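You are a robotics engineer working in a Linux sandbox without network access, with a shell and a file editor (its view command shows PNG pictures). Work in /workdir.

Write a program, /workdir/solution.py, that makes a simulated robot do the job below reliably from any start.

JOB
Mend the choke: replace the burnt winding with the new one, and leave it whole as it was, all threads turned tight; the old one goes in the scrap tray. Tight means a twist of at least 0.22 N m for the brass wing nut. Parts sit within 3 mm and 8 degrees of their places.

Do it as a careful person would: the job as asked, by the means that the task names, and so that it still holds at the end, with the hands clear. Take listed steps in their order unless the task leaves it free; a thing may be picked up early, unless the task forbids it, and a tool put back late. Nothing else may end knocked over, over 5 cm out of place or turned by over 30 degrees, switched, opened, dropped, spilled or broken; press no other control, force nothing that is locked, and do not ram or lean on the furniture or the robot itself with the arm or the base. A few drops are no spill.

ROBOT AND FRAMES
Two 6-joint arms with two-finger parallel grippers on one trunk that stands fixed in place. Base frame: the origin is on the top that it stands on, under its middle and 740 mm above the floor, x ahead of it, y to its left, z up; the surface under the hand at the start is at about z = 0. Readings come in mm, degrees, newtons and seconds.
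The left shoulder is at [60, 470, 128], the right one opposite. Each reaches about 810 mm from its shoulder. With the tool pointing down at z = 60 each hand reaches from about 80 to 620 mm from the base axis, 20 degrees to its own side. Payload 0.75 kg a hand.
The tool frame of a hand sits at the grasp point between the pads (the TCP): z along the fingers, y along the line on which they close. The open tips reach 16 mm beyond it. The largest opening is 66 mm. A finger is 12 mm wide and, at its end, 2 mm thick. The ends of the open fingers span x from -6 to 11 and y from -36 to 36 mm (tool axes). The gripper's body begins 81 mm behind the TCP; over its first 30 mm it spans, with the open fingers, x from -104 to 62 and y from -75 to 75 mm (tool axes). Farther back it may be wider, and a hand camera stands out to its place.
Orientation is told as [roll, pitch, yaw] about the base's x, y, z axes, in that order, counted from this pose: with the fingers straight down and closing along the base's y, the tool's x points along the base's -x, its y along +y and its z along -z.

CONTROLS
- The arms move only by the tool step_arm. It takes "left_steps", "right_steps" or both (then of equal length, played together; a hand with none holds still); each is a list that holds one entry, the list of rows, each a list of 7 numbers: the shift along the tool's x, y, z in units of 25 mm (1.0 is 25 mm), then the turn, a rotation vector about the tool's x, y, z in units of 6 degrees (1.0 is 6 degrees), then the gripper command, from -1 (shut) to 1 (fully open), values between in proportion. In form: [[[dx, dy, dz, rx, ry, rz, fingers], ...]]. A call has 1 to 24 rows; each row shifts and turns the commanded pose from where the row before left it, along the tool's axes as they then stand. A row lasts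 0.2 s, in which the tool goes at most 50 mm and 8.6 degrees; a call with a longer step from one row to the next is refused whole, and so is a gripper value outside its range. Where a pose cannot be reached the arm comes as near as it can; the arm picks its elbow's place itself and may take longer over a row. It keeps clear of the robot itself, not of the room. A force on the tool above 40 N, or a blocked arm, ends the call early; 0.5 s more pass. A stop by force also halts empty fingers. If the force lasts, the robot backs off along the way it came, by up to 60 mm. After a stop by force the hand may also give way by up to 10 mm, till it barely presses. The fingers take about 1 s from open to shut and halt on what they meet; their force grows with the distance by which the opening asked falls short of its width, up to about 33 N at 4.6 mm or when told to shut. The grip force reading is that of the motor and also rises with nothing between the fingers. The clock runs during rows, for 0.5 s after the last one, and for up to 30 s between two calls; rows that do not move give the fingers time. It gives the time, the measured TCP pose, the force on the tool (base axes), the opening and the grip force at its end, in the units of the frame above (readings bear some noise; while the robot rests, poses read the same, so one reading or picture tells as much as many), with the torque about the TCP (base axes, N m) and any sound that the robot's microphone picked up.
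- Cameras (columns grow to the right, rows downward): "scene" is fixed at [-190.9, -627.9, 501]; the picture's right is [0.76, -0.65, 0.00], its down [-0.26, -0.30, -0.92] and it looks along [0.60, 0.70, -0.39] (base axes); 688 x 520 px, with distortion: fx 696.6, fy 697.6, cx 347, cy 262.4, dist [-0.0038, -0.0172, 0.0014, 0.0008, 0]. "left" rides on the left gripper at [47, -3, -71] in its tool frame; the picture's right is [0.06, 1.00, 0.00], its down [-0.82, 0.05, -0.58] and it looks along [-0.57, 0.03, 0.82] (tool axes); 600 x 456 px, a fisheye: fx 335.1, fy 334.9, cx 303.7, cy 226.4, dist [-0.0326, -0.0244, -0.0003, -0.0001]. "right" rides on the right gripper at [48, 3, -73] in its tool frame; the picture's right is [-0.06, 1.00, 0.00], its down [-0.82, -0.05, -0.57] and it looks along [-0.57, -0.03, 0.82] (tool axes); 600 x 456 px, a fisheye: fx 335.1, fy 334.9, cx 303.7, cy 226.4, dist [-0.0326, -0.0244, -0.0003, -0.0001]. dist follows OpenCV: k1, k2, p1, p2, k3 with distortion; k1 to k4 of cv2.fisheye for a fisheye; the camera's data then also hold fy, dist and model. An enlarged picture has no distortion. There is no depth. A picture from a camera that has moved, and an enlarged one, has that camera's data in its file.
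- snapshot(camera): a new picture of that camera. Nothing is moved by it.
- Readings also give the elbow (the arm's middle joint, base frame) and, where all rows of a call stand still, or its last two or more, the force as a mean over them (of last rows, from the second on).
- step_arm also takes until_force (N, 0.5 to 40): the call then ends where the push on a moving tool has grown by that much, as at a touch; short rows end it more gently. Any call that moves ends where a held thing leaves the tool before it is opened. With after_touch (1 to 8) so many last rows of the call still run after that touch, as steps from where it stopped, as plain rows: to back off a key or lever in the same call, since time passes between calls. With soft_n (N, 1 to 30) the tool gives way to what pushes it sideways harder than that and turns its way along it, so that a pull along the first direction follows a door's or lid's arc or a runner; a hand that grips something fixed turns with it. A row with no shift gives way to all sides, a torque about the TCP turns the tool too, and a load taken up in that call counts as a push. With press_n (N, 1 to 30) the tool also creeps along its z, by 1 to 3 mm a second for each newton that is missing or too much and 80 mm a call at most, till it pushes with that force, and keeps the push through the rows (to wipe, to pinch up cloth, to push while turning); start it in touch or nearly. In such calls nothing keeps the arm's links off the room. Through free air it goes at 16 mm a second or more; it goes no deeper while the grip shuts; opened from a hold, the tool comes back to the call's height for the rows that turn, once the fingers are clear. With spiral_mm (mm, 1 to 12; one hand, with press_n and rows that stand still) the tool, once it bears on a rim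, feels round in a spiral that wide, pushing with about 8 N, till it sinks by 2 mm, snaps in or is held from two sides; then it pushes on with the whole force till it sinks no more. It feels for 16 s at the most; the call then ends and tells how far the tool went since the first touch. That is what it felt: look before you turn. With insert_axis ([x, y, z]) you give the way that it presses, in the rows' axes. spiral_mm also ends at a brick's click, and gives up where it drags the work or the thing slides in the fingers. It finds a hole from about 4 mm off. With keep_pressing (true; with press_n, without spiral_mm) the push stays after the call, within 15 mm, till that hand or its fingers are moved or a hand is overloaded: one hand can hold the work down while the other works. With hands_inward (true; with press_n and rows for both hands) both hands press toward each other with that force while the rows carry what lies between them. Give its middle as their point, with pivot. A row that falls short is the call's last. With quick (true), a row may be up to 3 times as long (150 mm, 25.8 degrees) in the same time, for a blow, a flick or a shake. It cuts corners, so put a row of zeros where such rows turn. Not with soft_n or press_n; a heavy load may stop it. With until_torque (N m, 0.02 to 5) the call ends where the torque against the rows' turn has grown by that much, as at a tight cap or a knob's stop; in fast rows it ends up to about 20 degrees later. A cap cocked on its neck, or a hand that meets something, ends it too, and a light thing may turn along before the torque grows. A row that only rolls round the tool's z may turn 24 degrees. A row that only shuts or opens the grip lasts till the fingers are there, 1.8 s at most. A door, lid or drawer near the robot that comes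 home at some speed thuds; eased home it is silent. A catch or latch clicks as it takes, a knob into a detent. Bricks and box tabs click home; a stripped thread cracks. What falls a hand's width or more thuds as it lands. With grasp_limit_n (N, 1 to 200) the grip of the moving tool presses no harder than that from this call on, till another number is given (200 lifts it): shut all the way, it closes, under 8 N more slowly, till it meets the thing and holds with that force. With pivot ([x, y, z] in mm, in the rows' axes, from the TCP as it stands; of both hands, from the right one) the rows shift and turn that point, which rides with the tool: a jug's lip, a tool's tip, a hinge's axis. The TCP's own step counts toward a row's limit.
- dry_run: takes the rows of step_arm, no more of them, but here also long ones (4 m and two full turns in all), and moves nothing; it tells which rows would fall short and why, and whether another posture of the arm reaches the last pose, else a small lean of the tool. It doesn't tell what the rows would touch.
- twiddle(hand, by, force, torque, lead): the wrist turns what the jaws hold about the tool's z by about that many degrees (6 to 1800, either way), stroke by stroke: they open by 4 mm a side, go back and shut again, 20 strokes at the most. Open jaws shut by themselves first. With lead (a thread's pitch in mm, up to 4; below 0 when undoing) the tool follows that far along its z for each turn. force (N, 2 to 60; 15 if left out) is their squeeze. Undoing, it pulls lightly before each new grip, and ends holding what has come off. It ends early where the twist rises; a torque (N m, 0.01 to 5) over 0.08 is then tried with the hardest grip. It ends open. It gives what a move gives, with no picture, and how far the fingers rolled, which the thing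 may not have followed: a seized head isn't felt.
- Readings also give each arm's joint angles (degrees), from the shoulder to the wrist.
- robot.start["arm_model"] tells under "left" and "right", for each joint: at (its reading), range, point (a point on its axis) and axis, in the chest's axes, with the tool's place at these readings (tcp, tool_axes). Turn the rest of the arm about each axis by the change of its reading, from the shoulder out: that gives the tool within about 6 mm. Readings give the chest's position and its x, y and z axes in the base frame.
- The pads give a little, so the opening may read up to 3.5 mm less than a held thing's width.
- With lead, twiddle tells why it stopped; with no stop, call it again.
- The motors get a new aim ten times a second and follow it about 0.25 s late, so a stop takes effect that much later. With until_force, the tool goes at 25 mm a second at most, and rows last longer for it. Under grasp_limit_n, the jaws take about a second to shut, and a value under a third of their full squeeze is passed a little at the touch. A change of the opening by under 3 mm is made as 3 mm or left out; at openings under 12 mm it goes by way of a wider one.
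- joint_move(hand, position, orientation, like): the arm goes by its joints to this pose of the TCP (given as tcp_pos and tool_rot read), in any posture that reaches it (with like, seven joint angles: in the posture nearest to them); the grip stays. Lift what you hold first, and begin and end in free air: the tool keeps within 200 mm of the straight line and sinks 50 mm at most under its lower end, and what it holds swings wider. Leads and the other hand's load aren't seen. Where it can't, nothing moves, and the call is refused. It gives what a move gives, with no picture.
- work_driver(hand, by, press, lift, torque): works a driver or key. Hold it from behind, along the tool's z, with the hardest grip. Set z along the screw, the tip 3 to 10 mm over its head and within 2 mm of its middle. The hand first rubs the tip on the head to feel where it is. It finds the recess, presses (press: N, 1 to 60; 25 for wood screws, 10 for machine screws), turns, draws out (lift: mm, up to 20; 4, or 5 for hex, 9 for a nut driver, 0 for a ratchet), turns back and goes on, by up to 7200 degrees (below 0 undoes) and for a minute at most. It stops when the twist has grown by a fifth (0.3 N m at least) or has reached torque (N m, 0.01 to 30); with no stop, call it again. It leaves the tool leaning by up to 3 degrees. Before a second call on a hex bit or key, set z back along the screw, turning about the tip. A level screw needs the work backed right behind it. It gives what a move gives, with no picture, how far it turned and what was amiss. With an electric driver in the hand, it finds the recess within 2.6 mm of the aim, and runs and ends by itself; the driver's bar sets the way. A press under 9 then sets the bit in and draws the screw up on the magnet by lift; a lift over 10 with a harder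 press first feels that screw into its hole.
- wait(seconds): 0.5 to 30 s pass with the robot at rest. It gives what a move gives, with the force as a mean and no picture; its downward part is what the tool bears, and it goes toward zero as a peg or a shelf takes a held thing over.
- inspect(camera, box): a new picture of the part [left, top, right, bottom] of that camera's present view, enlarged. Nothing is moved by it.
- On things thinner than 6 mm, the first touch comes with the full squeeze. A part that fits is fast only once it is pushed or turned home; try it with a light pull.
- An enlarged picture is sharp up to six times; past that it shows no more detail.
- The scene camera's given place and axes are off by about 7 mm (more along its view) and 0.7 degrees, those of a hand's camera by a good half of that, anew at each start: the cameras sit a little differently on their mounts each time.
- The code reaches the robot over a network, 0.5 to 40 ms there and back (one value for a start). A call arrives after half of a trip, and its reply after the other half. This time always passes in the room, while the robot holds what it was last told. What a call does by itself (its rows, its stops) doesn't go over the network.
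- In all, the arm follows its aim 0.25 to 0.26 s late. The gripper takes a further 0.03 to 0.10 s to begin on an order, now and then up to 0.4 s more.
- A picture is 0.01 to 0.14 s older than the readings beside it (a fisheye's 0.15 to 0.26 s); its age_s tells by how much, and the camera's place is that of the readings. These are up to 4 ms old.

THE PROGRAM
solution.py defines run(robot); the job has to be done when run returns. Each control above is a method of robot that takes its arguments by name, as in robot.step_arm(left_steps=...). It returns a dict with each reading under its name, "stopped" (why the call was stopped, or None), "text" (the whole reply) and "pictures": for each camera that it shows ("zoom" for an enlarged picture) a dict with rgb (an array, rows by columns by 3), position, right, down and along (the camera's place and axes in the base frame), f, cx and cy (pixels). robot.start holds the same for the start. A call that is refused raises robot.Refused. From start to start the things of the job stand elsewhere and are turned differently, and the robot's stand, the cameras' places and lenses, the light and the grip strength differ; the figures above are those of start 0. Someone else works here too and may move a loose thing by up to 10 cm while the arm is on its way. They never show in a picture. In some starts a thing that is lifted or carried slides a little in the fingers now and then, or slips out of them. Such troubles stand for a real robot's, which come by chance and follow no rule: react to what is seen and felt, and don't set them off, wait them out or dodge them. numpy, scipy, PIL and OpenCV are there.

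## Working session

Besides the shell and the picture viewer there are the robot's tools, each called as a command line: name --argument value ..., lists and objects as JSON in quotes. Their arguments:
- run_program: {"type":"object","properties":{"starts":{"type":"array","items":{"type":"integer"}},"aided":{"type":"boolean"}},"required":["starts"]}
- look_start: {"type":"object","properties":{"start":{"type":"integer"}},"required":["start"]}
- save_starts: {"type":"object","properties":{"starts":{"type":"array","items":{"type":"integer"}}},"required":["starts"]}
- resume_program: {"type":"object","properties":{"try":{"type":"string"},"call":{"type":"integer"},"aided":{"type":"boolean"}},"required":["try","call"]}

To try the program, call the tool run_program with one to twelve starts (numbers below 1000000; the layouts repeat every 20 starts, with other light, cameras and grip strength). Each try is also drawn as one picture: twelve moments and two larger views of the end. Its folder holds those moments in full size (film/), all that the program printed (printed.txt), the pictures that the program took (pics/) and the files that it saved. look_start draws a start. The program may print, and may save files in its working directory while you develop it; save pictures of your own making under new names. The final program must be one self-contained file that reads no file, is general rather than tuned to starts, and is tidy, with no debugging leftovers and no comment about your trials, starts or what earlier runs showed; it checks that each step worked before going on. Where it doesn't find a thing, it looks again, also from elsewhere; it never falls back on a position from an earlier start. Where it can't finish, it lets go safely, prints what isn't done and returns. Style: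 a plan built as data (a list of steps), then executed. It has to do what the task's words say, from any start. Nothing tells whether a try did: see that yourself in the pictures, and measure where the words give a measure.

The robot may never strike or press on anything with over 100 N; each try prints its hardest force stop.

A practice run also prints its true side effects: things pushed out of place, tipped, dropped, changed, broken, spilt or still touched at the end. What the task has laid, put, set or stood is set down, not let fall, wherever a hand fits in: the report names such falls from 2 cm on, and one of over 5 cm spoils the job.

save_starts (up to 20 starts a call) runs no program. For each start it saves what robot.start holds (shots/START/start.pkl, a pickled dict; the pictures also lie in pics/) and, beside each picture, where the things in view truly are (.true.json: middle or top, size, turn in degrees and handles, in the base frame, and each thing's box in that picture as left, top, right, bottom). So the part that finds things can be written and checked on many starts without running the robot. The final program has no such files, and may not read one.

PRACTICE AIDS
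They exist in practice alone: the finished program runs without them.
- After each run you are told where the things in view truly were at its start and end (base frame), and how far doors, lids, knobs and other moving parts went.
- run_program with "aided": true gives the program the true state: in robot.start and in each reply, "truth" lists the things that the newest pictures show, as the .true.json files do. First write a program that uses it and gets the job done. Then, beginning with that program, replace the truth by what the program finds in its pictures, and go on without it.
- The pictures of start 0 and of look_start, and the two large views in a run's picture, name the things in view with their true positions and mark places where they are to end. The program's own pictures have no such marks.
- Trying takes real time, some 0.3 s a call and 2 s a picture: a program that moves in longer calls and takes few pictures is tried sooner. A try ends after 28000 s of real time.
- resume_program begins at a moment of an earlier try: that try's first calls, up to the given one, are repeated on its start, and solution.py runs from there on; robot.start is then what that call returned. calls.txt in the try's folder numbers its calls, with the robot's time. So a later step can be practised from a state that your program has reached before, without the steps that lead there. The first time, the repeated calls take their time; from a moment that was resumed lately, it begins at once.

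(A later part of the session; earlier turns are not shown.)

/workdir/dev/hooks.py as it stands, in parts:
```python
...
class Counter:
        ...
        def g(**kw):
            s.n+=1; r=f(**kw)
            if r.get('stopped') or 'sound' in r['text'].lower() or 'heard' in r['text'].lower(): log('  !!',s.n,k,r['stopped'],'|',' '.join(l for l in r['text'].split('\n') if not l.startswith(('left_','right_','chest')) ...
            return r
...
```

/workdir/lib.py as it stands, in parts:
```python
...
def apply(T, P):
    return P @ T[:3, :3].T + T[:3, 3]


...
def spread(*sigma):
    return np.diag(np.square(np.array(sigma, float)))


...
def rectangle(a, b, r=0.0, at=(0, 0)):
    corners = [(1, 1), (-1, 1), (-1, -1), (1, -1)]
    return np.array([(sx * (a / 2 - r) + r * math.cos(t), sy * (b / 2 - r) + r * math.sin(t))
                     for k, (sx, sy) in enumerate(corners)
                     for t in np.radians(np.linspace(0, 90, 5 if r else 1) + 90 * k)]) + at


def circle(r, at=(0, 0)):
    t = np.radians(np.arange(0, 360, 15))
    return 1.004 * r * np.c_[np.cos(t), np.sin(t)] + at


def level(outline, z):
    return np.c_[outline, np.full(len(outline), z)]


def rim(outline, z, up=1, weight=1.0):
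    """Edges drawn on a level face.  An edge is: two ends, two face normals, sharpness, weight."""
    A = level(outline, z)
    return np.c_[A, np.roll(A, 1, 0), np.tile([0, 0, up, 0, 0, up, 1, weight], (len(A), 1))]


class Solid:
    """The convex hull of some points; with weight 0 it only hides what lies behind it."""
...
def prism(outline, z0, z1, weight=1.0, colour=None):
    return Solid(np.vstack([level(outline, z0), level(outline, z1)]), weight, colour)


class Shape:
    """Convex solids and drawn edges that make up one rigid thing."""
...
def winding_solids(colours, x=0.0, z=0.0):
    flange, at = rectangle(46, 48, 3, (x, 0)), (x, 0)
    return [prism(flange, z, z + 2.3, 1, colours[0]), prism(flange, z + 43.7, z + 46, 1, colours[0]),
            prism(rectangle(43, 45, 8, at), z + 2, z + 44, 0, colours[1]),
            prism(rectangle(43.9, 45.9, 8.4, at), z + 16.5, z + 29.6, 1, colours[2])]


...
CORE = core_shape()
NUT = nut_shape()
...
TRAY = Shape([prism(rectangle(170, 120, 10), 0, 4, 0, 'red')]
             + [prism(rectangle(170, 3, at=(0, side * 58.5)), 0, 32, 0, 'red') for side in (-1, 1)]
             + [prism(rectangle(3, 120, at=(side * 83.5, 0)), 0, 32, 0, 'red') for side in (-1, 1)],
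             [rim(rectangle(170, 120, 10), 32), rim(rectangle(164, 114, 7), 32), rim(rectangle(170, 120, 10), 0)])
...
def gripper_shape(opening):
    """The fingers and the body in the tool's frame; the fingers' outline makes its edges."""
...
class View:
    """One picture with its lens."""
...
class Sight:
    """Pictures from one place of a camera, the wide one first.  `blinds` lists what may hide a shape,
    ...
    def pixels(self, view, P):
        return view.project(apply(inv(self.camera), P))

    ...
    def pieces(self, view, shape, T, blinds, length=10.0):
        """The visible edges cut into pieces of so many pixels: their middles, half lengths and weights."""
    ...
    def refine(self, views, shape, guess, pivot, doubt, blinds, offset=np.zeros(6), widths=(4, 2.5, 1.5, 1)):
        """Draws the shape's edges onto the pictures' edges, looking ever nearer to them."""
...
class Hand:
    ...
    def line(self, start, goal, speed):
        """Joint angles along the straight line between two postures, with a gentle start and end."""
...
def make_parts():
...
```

View /tmp/m.png

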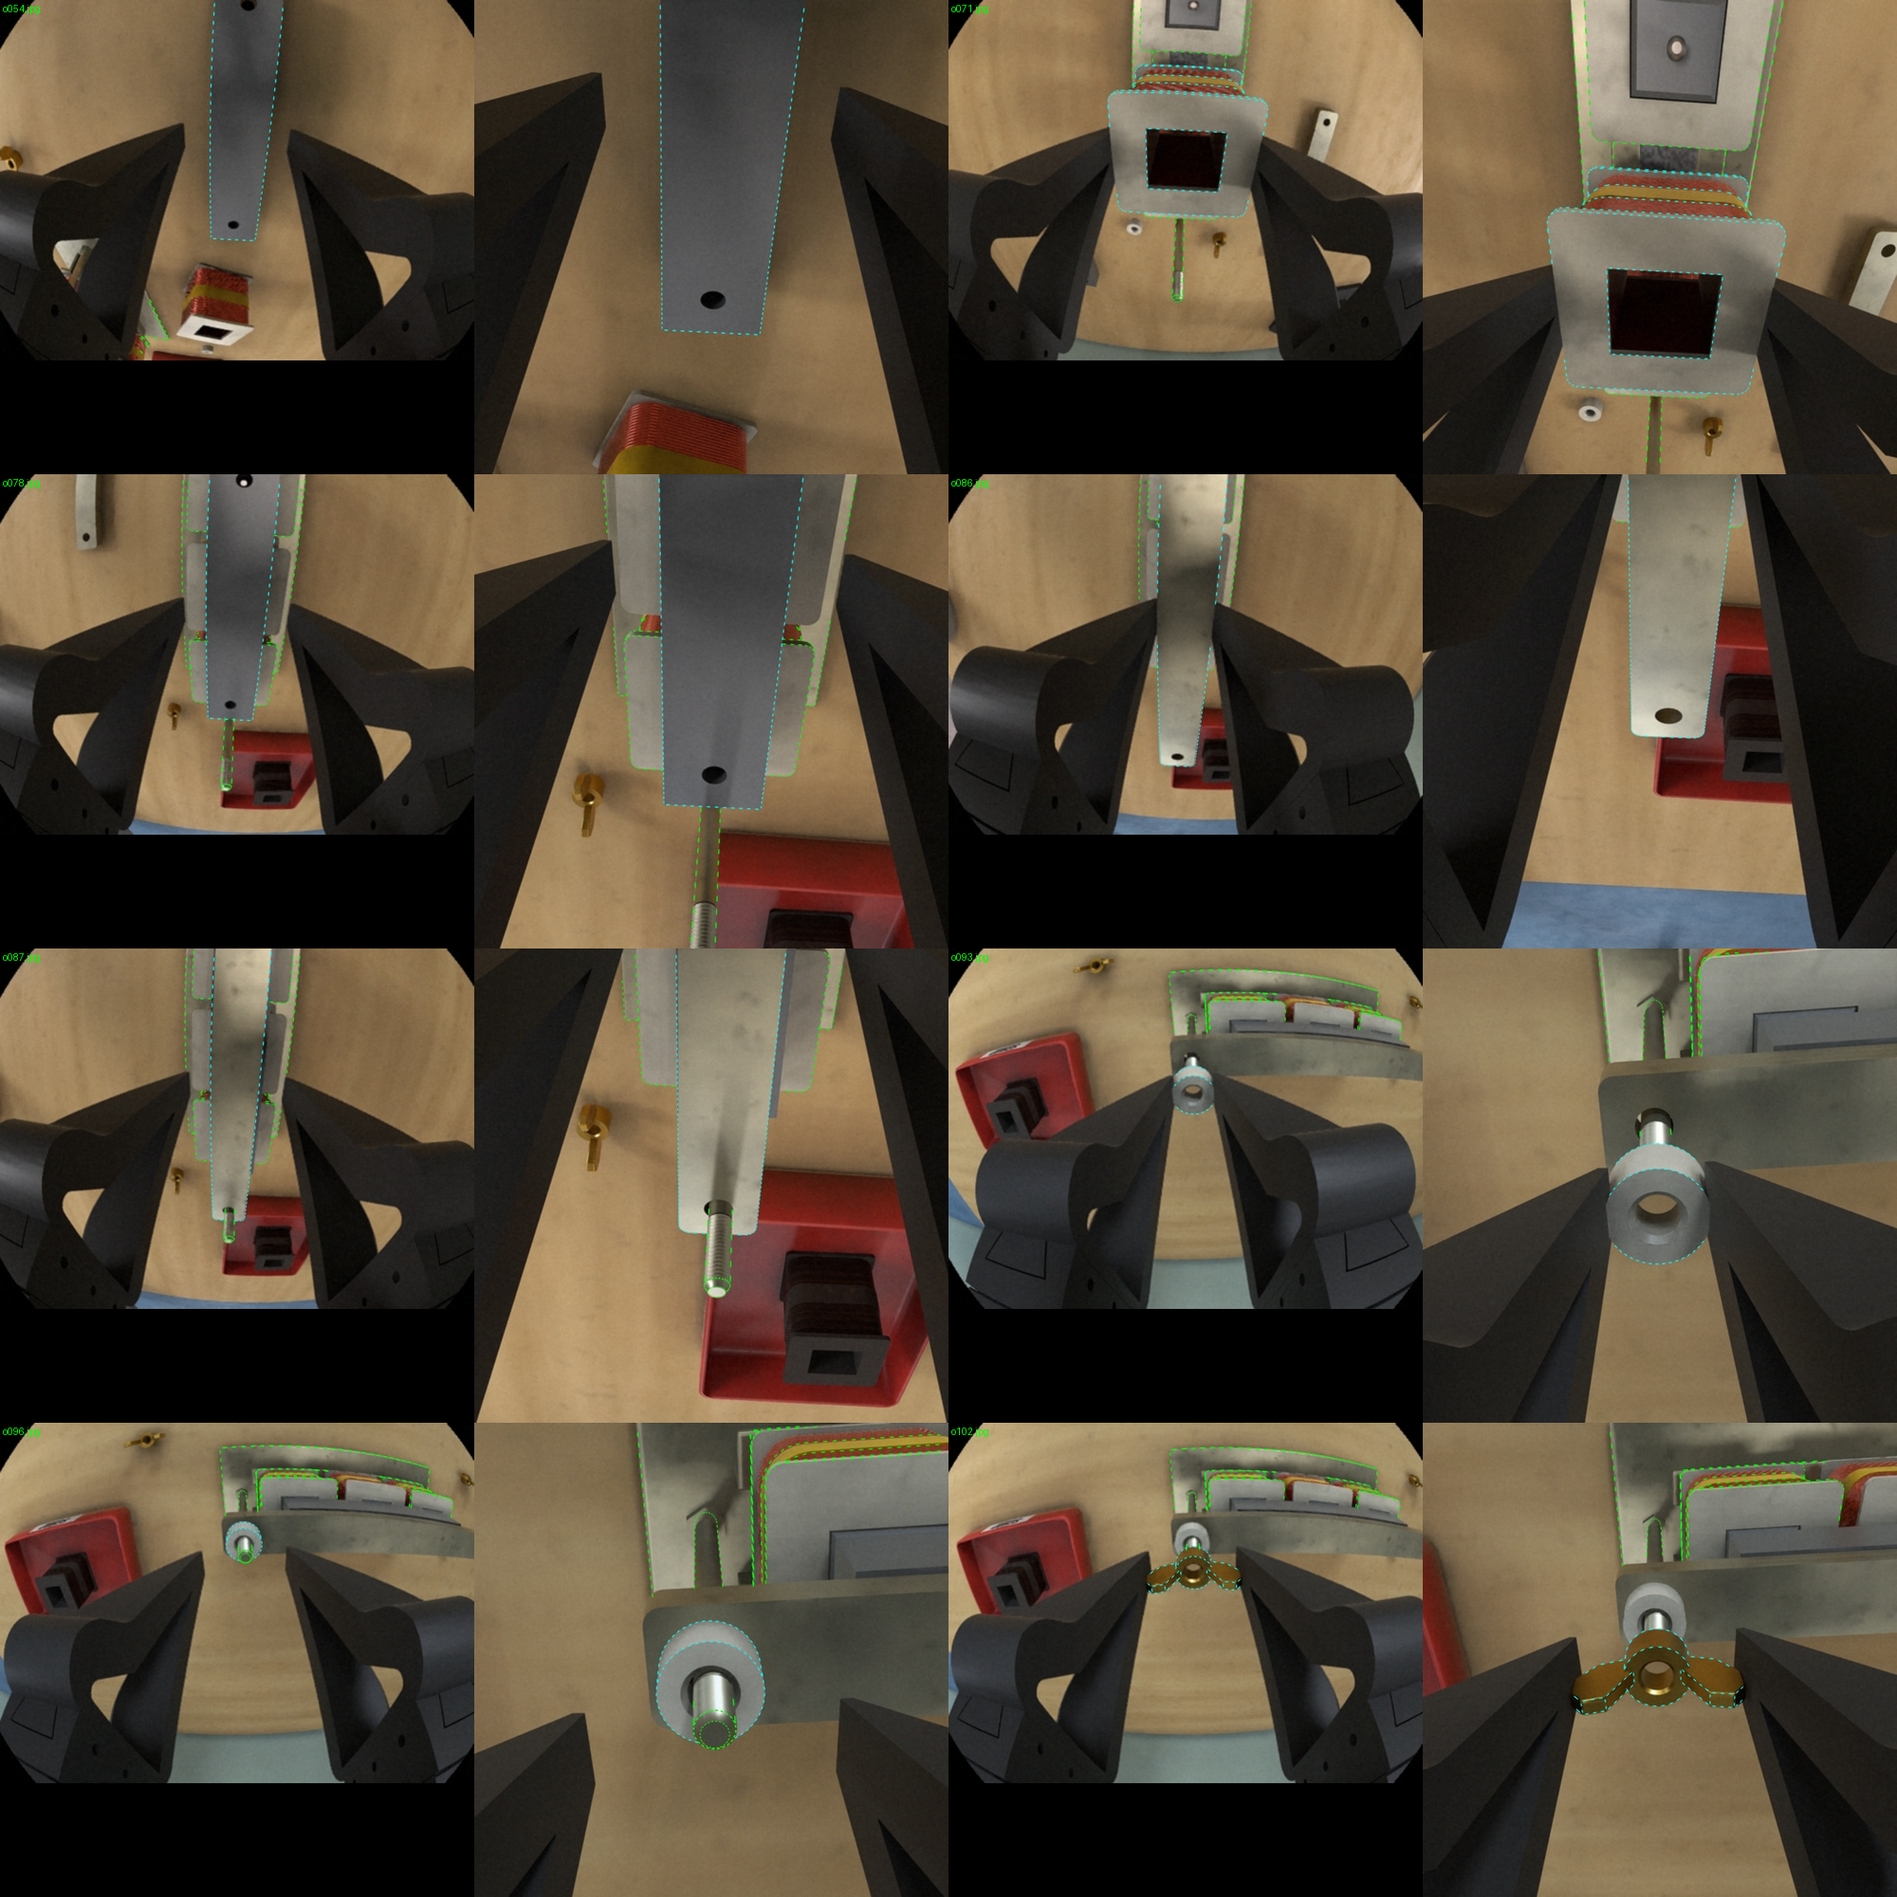

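```bash
cd /workdir
cat > dev/data.py <<'E'
import os; os.environ['OMP_NUM_THREADS']='1'
import sys; sys.path.insert(0,'/workdir')
import pickle, numpy as np, cv2
from lib import *
np.set_printoptions(precision=2, suppress=True, linewidth=200)
def load(run):
    return {d['name'][:-4]:d for d in pickle.load(open(f'/workdir/runs/{run}/data.pkl','rb'))}
def sight_of(d):
    if 'sight' not in d:
        vs=[View({**p,'rgb':cv2.imdecode(p['rgb'],1)}) for p in d['pics']]
        s=Sight(vs[0],d['camera']); s.views=vs; d['sight']=s
    return d['sight']
def blinds_of(d,*but):
    P=make_parts()
    b=[(gripper_shape(round(d['opening'])),d['tool'],1.2)]+[(P[n].shape,T,0) for n,T in d['things'].items() if n not in but]
    return b if 'core' in but or d['choke'] is None else b+[(CORE,d['choke'],0)]
def overlay(sight, items, blinds=(), k=1, views=None):
    ims = []
    for v in views or sight.views:
        im = cv2.resize(v.image.clip(0,255).astype(np.uint8),None,fx=k,fy=k,interpolation=cv2.INTER_CUBIC)
        for i, (sh, T) in enumerate(items):
            P, H, W = sight.pieces(v, sh, T, list(blinds)+[(s,t,0) for s,t in items if t is not T])
            for a, b in zip(sight.pixels(v, apply(T, P-H*.3)), sight.pixels(v, apply(T, P+H*.3))):
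                cv2.line(im, tuple((((a+.5)*k-.5)*16).astype(int)), tuple((((b+.5)*k-.5)*16).astype(int)), [(0,255,0),(0,255,255),(255,0,255)][min(i,2)], 1, cv2.LINE_AA, 4)
        ims.append(cv2.copyMakeBorder(im, 0, int(600*k)-im.shape[0], 0, 0, 0))
    return np.hstack(ims)
def save(ims,cols=2,name='/tmp/m.png'):
    h=max(i.shape[0] for i in ims); w=max(i.shape[1] for i in ims)
    ims=[cv2.copyMakeBorder(i,0,h-i.shape[0],0,w-i.shape[1],0) for i in ims]
    while len(ims)%cols: ims.append(ims[0]*0)
    cv2.imwrite(name,np.vstack([np.hstack(ims[i:i+cols]) for i in range(0,len(ims),cols)])[...,::-1])
def scan(recs, make, x0, steps, doubt, but=None, T=None, rounds=3):
    """coordinate search on shape parameters"""
    def f(x):
        sh=make(*x); tot=0
        for d in recs:
            s=sight_of(d); t=d['T'] if T is None else T(d)
            fit=s.refine(s.views,sh,t,t,doubt,blinds_of(d,but or d['part']),widths=(2,1.2)); tot+=fit.score
        return tot/len(recs)
    x=np.array(x0,float); best=f(x); st=np.array(steps,float)
    for r in range(rounds):
        for i in range(len(x)):
            if not st[i]: continue
            for sg in (1,-1):
                imp=False
                while True:
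                    y=x.copy(); y[i]+=sg*st[i]; v=f(y)
                    if v>best+1e-5: x,best,imp=y,v,True
                    else: break
                if imp: break
        st/=2
    return x,best
E
cat > /tmp/s1.py <<'E'
import sys; sys.path.insert(0,'/workdir/dev')
from data import *
D=load('008_start3'); g=lambda *n:[D['o%03d'%i] for i in n]
free=spread(1,1,2,1,1,1)
print('bar',scan(g(45,49,80,82,84),lambda L,r,x,c:Shape([prism(rectangle(L,20,c),0,9)],[rim(circle(r,(s*x,0)),9) for s in(-1,1)]),[192,3.6,86,3],[.4,.2,.3,.4],free))
print('yoke',scan(g(50,54,74,77,78),lambda r,x:Shape([prism(rectangle(126,24),0,22)],[rim(circle(r,(s*x,0)),22) for s in(-1,1)]),[2.7,52],[.2,.4],free))
print('bush',scan(g(18,22,38,41,89,93,122,125),lambda r,h:Shape([prism(circle(8),0,h)],[rim(circle(r),h)]),[4,9],[.2,.2],free))
print('nut',scan(g(15,17,35,37,98,101,102),lambda r,R,h:Shape([prism(circle(R),0,h)]+NUT.solids[1:],[rim(circle(r),h)]),[3.9,7,9],[.2,.1,.2],free))
print('wind',scan(g(66,67,69,71,72),lambda a,b:Shape(winding_solids('abc'),[rim(rectangle(a,b),46)]),[23,25],[.2,.2],free))
E
python3 /tmp/s1.py; python3 - <<'E'
import sys; sys.path.insert(0,'/workdir/dev')
from data import *
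D=load('008_start3')
ims=[]
for n in (55,57,65,72):
    d=D['o%03d'%n]; s=sight_of(d)
    ims.append(overlay(s,[(CORE,d['choke']),(TRAY,d['things']['tray'])],blinds_of(d,'core','tray'),1.5,s.views[:1])[:690])
save(ims)
E
```

```text
bar (array([192.  ,   3.65,  86.  ,   3.  ]), np.float64(0.898503008060921))
yoke (array([ 2.95, 52.  ]), np.float64(0.8768156226089479))
bush (array([3.05, 8.9 ]), np.float64(0.7575909878403577))
nut (array([4.  , 6.92, 9.  ]), np.float64(0.785945353490843))
wind (array([23. , 24.8]), np.float64(0.7822698210853659))
```

View /tmp/m.png

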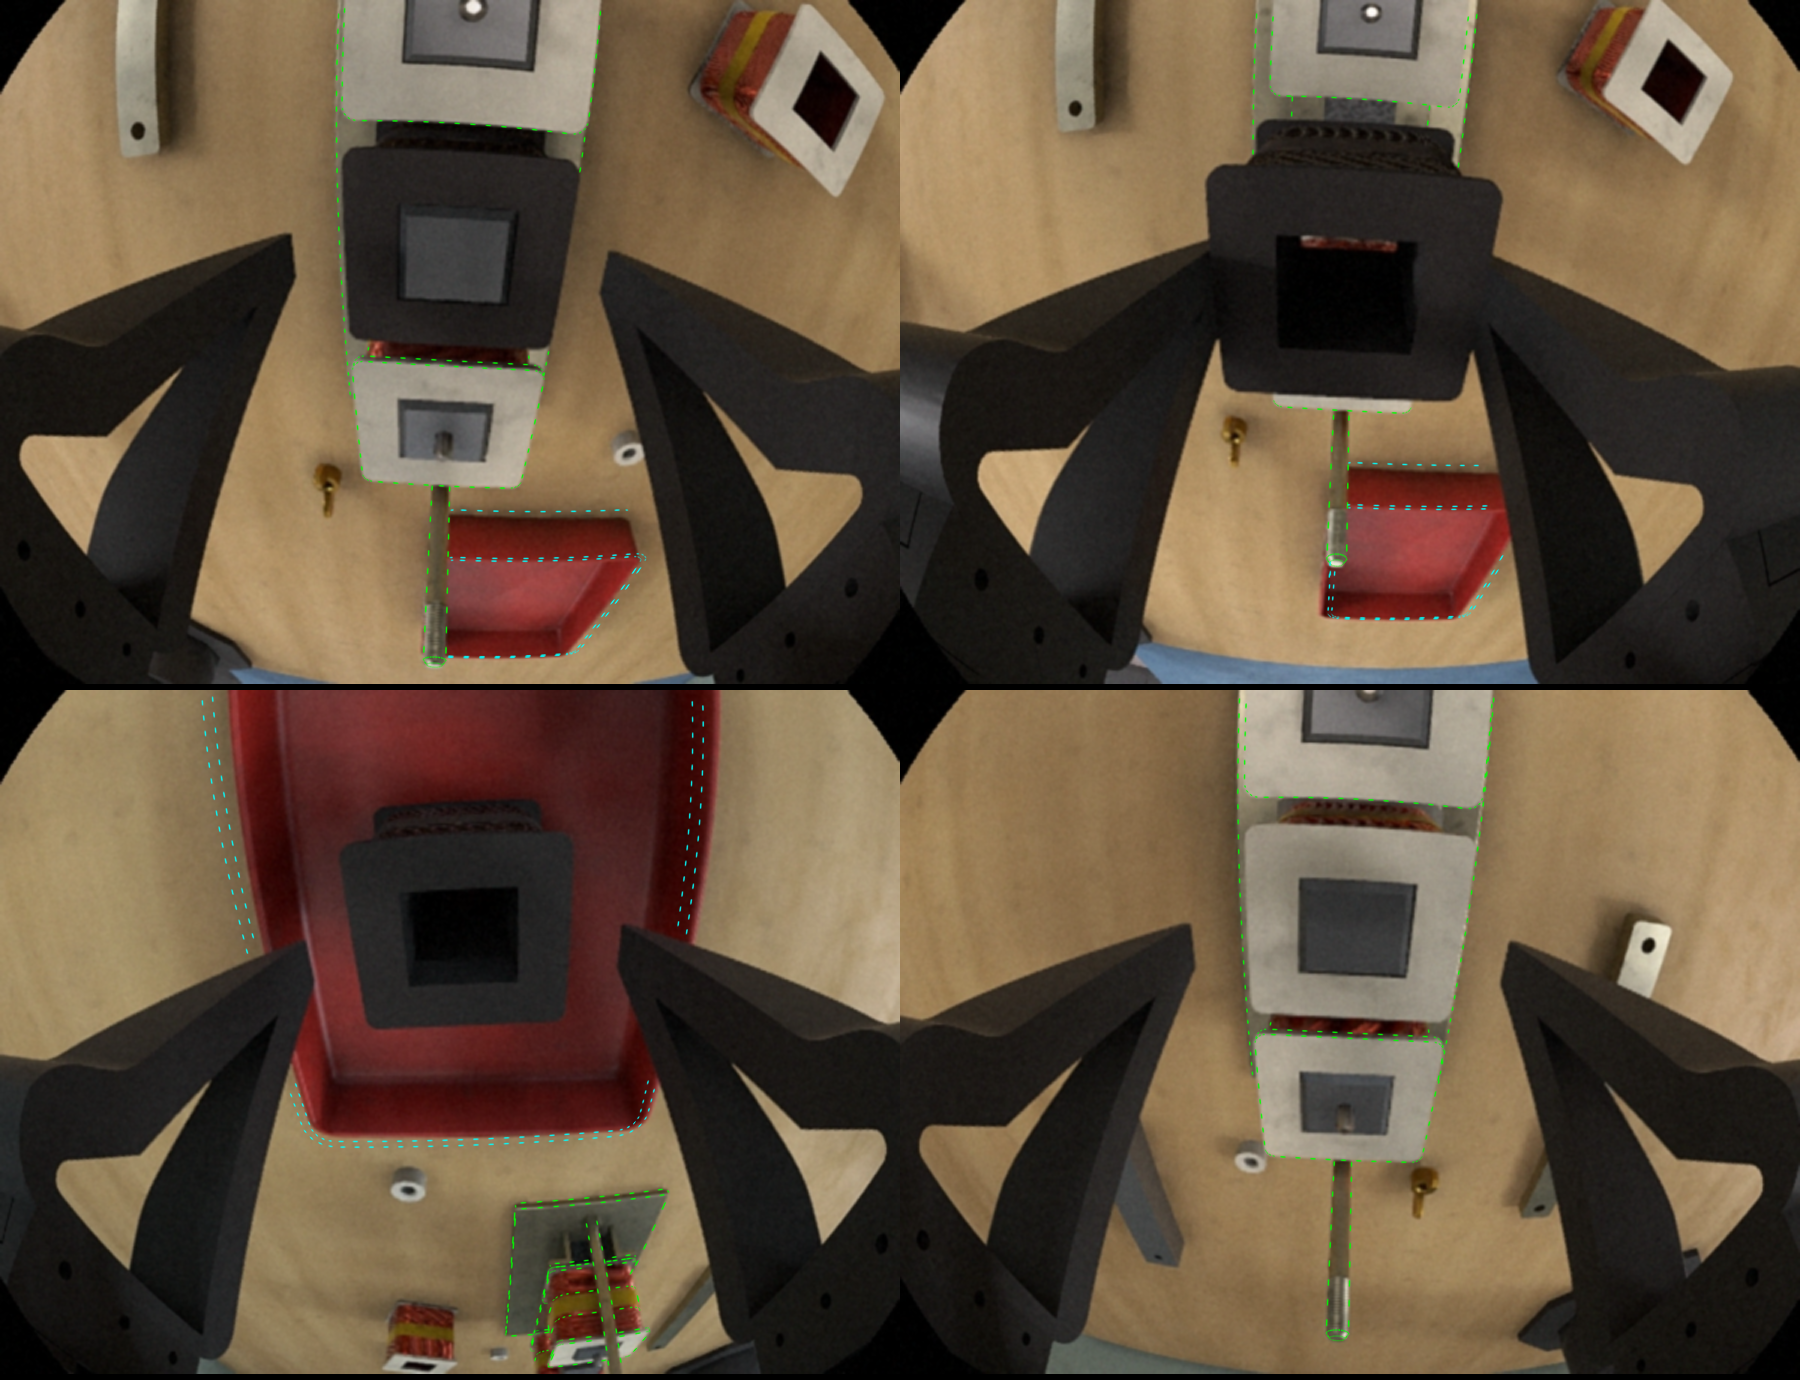

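```bash
cd /workdir && cat > /tmp/s2.py <<'E'
import sys; sys.path.insert(0,'/workdir/dev')
from data import *
D=load('008_start3'); g=lambda *n:[D['o%03d'%i] for i in n]
def tray(a,b,c,d,r,w):
    return Shape([Solid(np.vstack([level(rectangle(a,b,r),32),level(rectangle(c,d,r),0)]))],[rim(rectangle(a-2*w,b-2*w,r-w),32)])
recs=g(55,57,65,64,93,96,102,87,78)
for d in recs:
    s=sight_of(d); T=d['things']['tray']
    f=s.fit(tray(170,120,162,112,8,2),T,T,spread(5,5,2,.5,.5,3),blinds_of(d,'tray'),2); d['tray']=f.T; print(f.score,f.amount,f.offset)
print(scan(recs,tray,[170,120,162,112,8,2],[0,0,2,2,2,.4],spread(2,2,2,.5,.5,1),'tray',lambda d:d['tray']))
ims=[]
def pins(r,h): return Shape([prism(circle(r,(s*52,0)),74,74+h) for s in(-1,1)]+[prism(rectangle(22,24,at=(s*52,0)),60,72) for s in(-1,1)],[rim(rectangle(18,20,at=(s*52,0)),74) for s in (-1,1)])
for n in (55,56,71,72):
    d=D['o%03d'%n]; s=sight_of(d)
    ims.append(overlay(s,[(pins(2,7),d['choke'])],blinds_of(d,'core'),1.5,s.views[1:]))
save(ims)
E
python3 /tmp/s2.py
```

```text
0.8530356515901238 72.71944992987002 [ 2.05 -4.54 -0.13 -0.25  0.01 -1.98]
0.8634248236065168 80.9835091596045 [ 3.95 -4.17 -1.08  0.01 -0.12 -1.84]
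0.6798857406806524 160.88022446548467 [ 1.36 -4.93 -2.04  0.19  0.29 -1.65]
0.7827119565898057 222.34118378820284 [ 1.98 -5.04 -1.54  0.03  0.21 -1.68]
0.6899326814945079 93.27670997295692 [ 1.08 -7.26  2.85  0.01  0.59 -1.24]
0.6756687151633187 86.22661734691576 [ 0.88 -7.37  2.18 -0.17  0.66 -0.77]
0.7163173152256472 108.28117622222311 [-3.16 -8.66  6.76  0.29  2.24 -1.34]
0.7943791933348842 176.15574699491592 [ 3.7  -4.55 -0.49  0.16  0.03 -1.96]
0.8632442358252826 117.67774056518978 [ 2.61 -5.25  0.03  0.22  0.35 -1.79]
(array([170. , 120. , 163.5, 117.5,   9.5,   2.2]), np.float64(0.8149901334331358))
```

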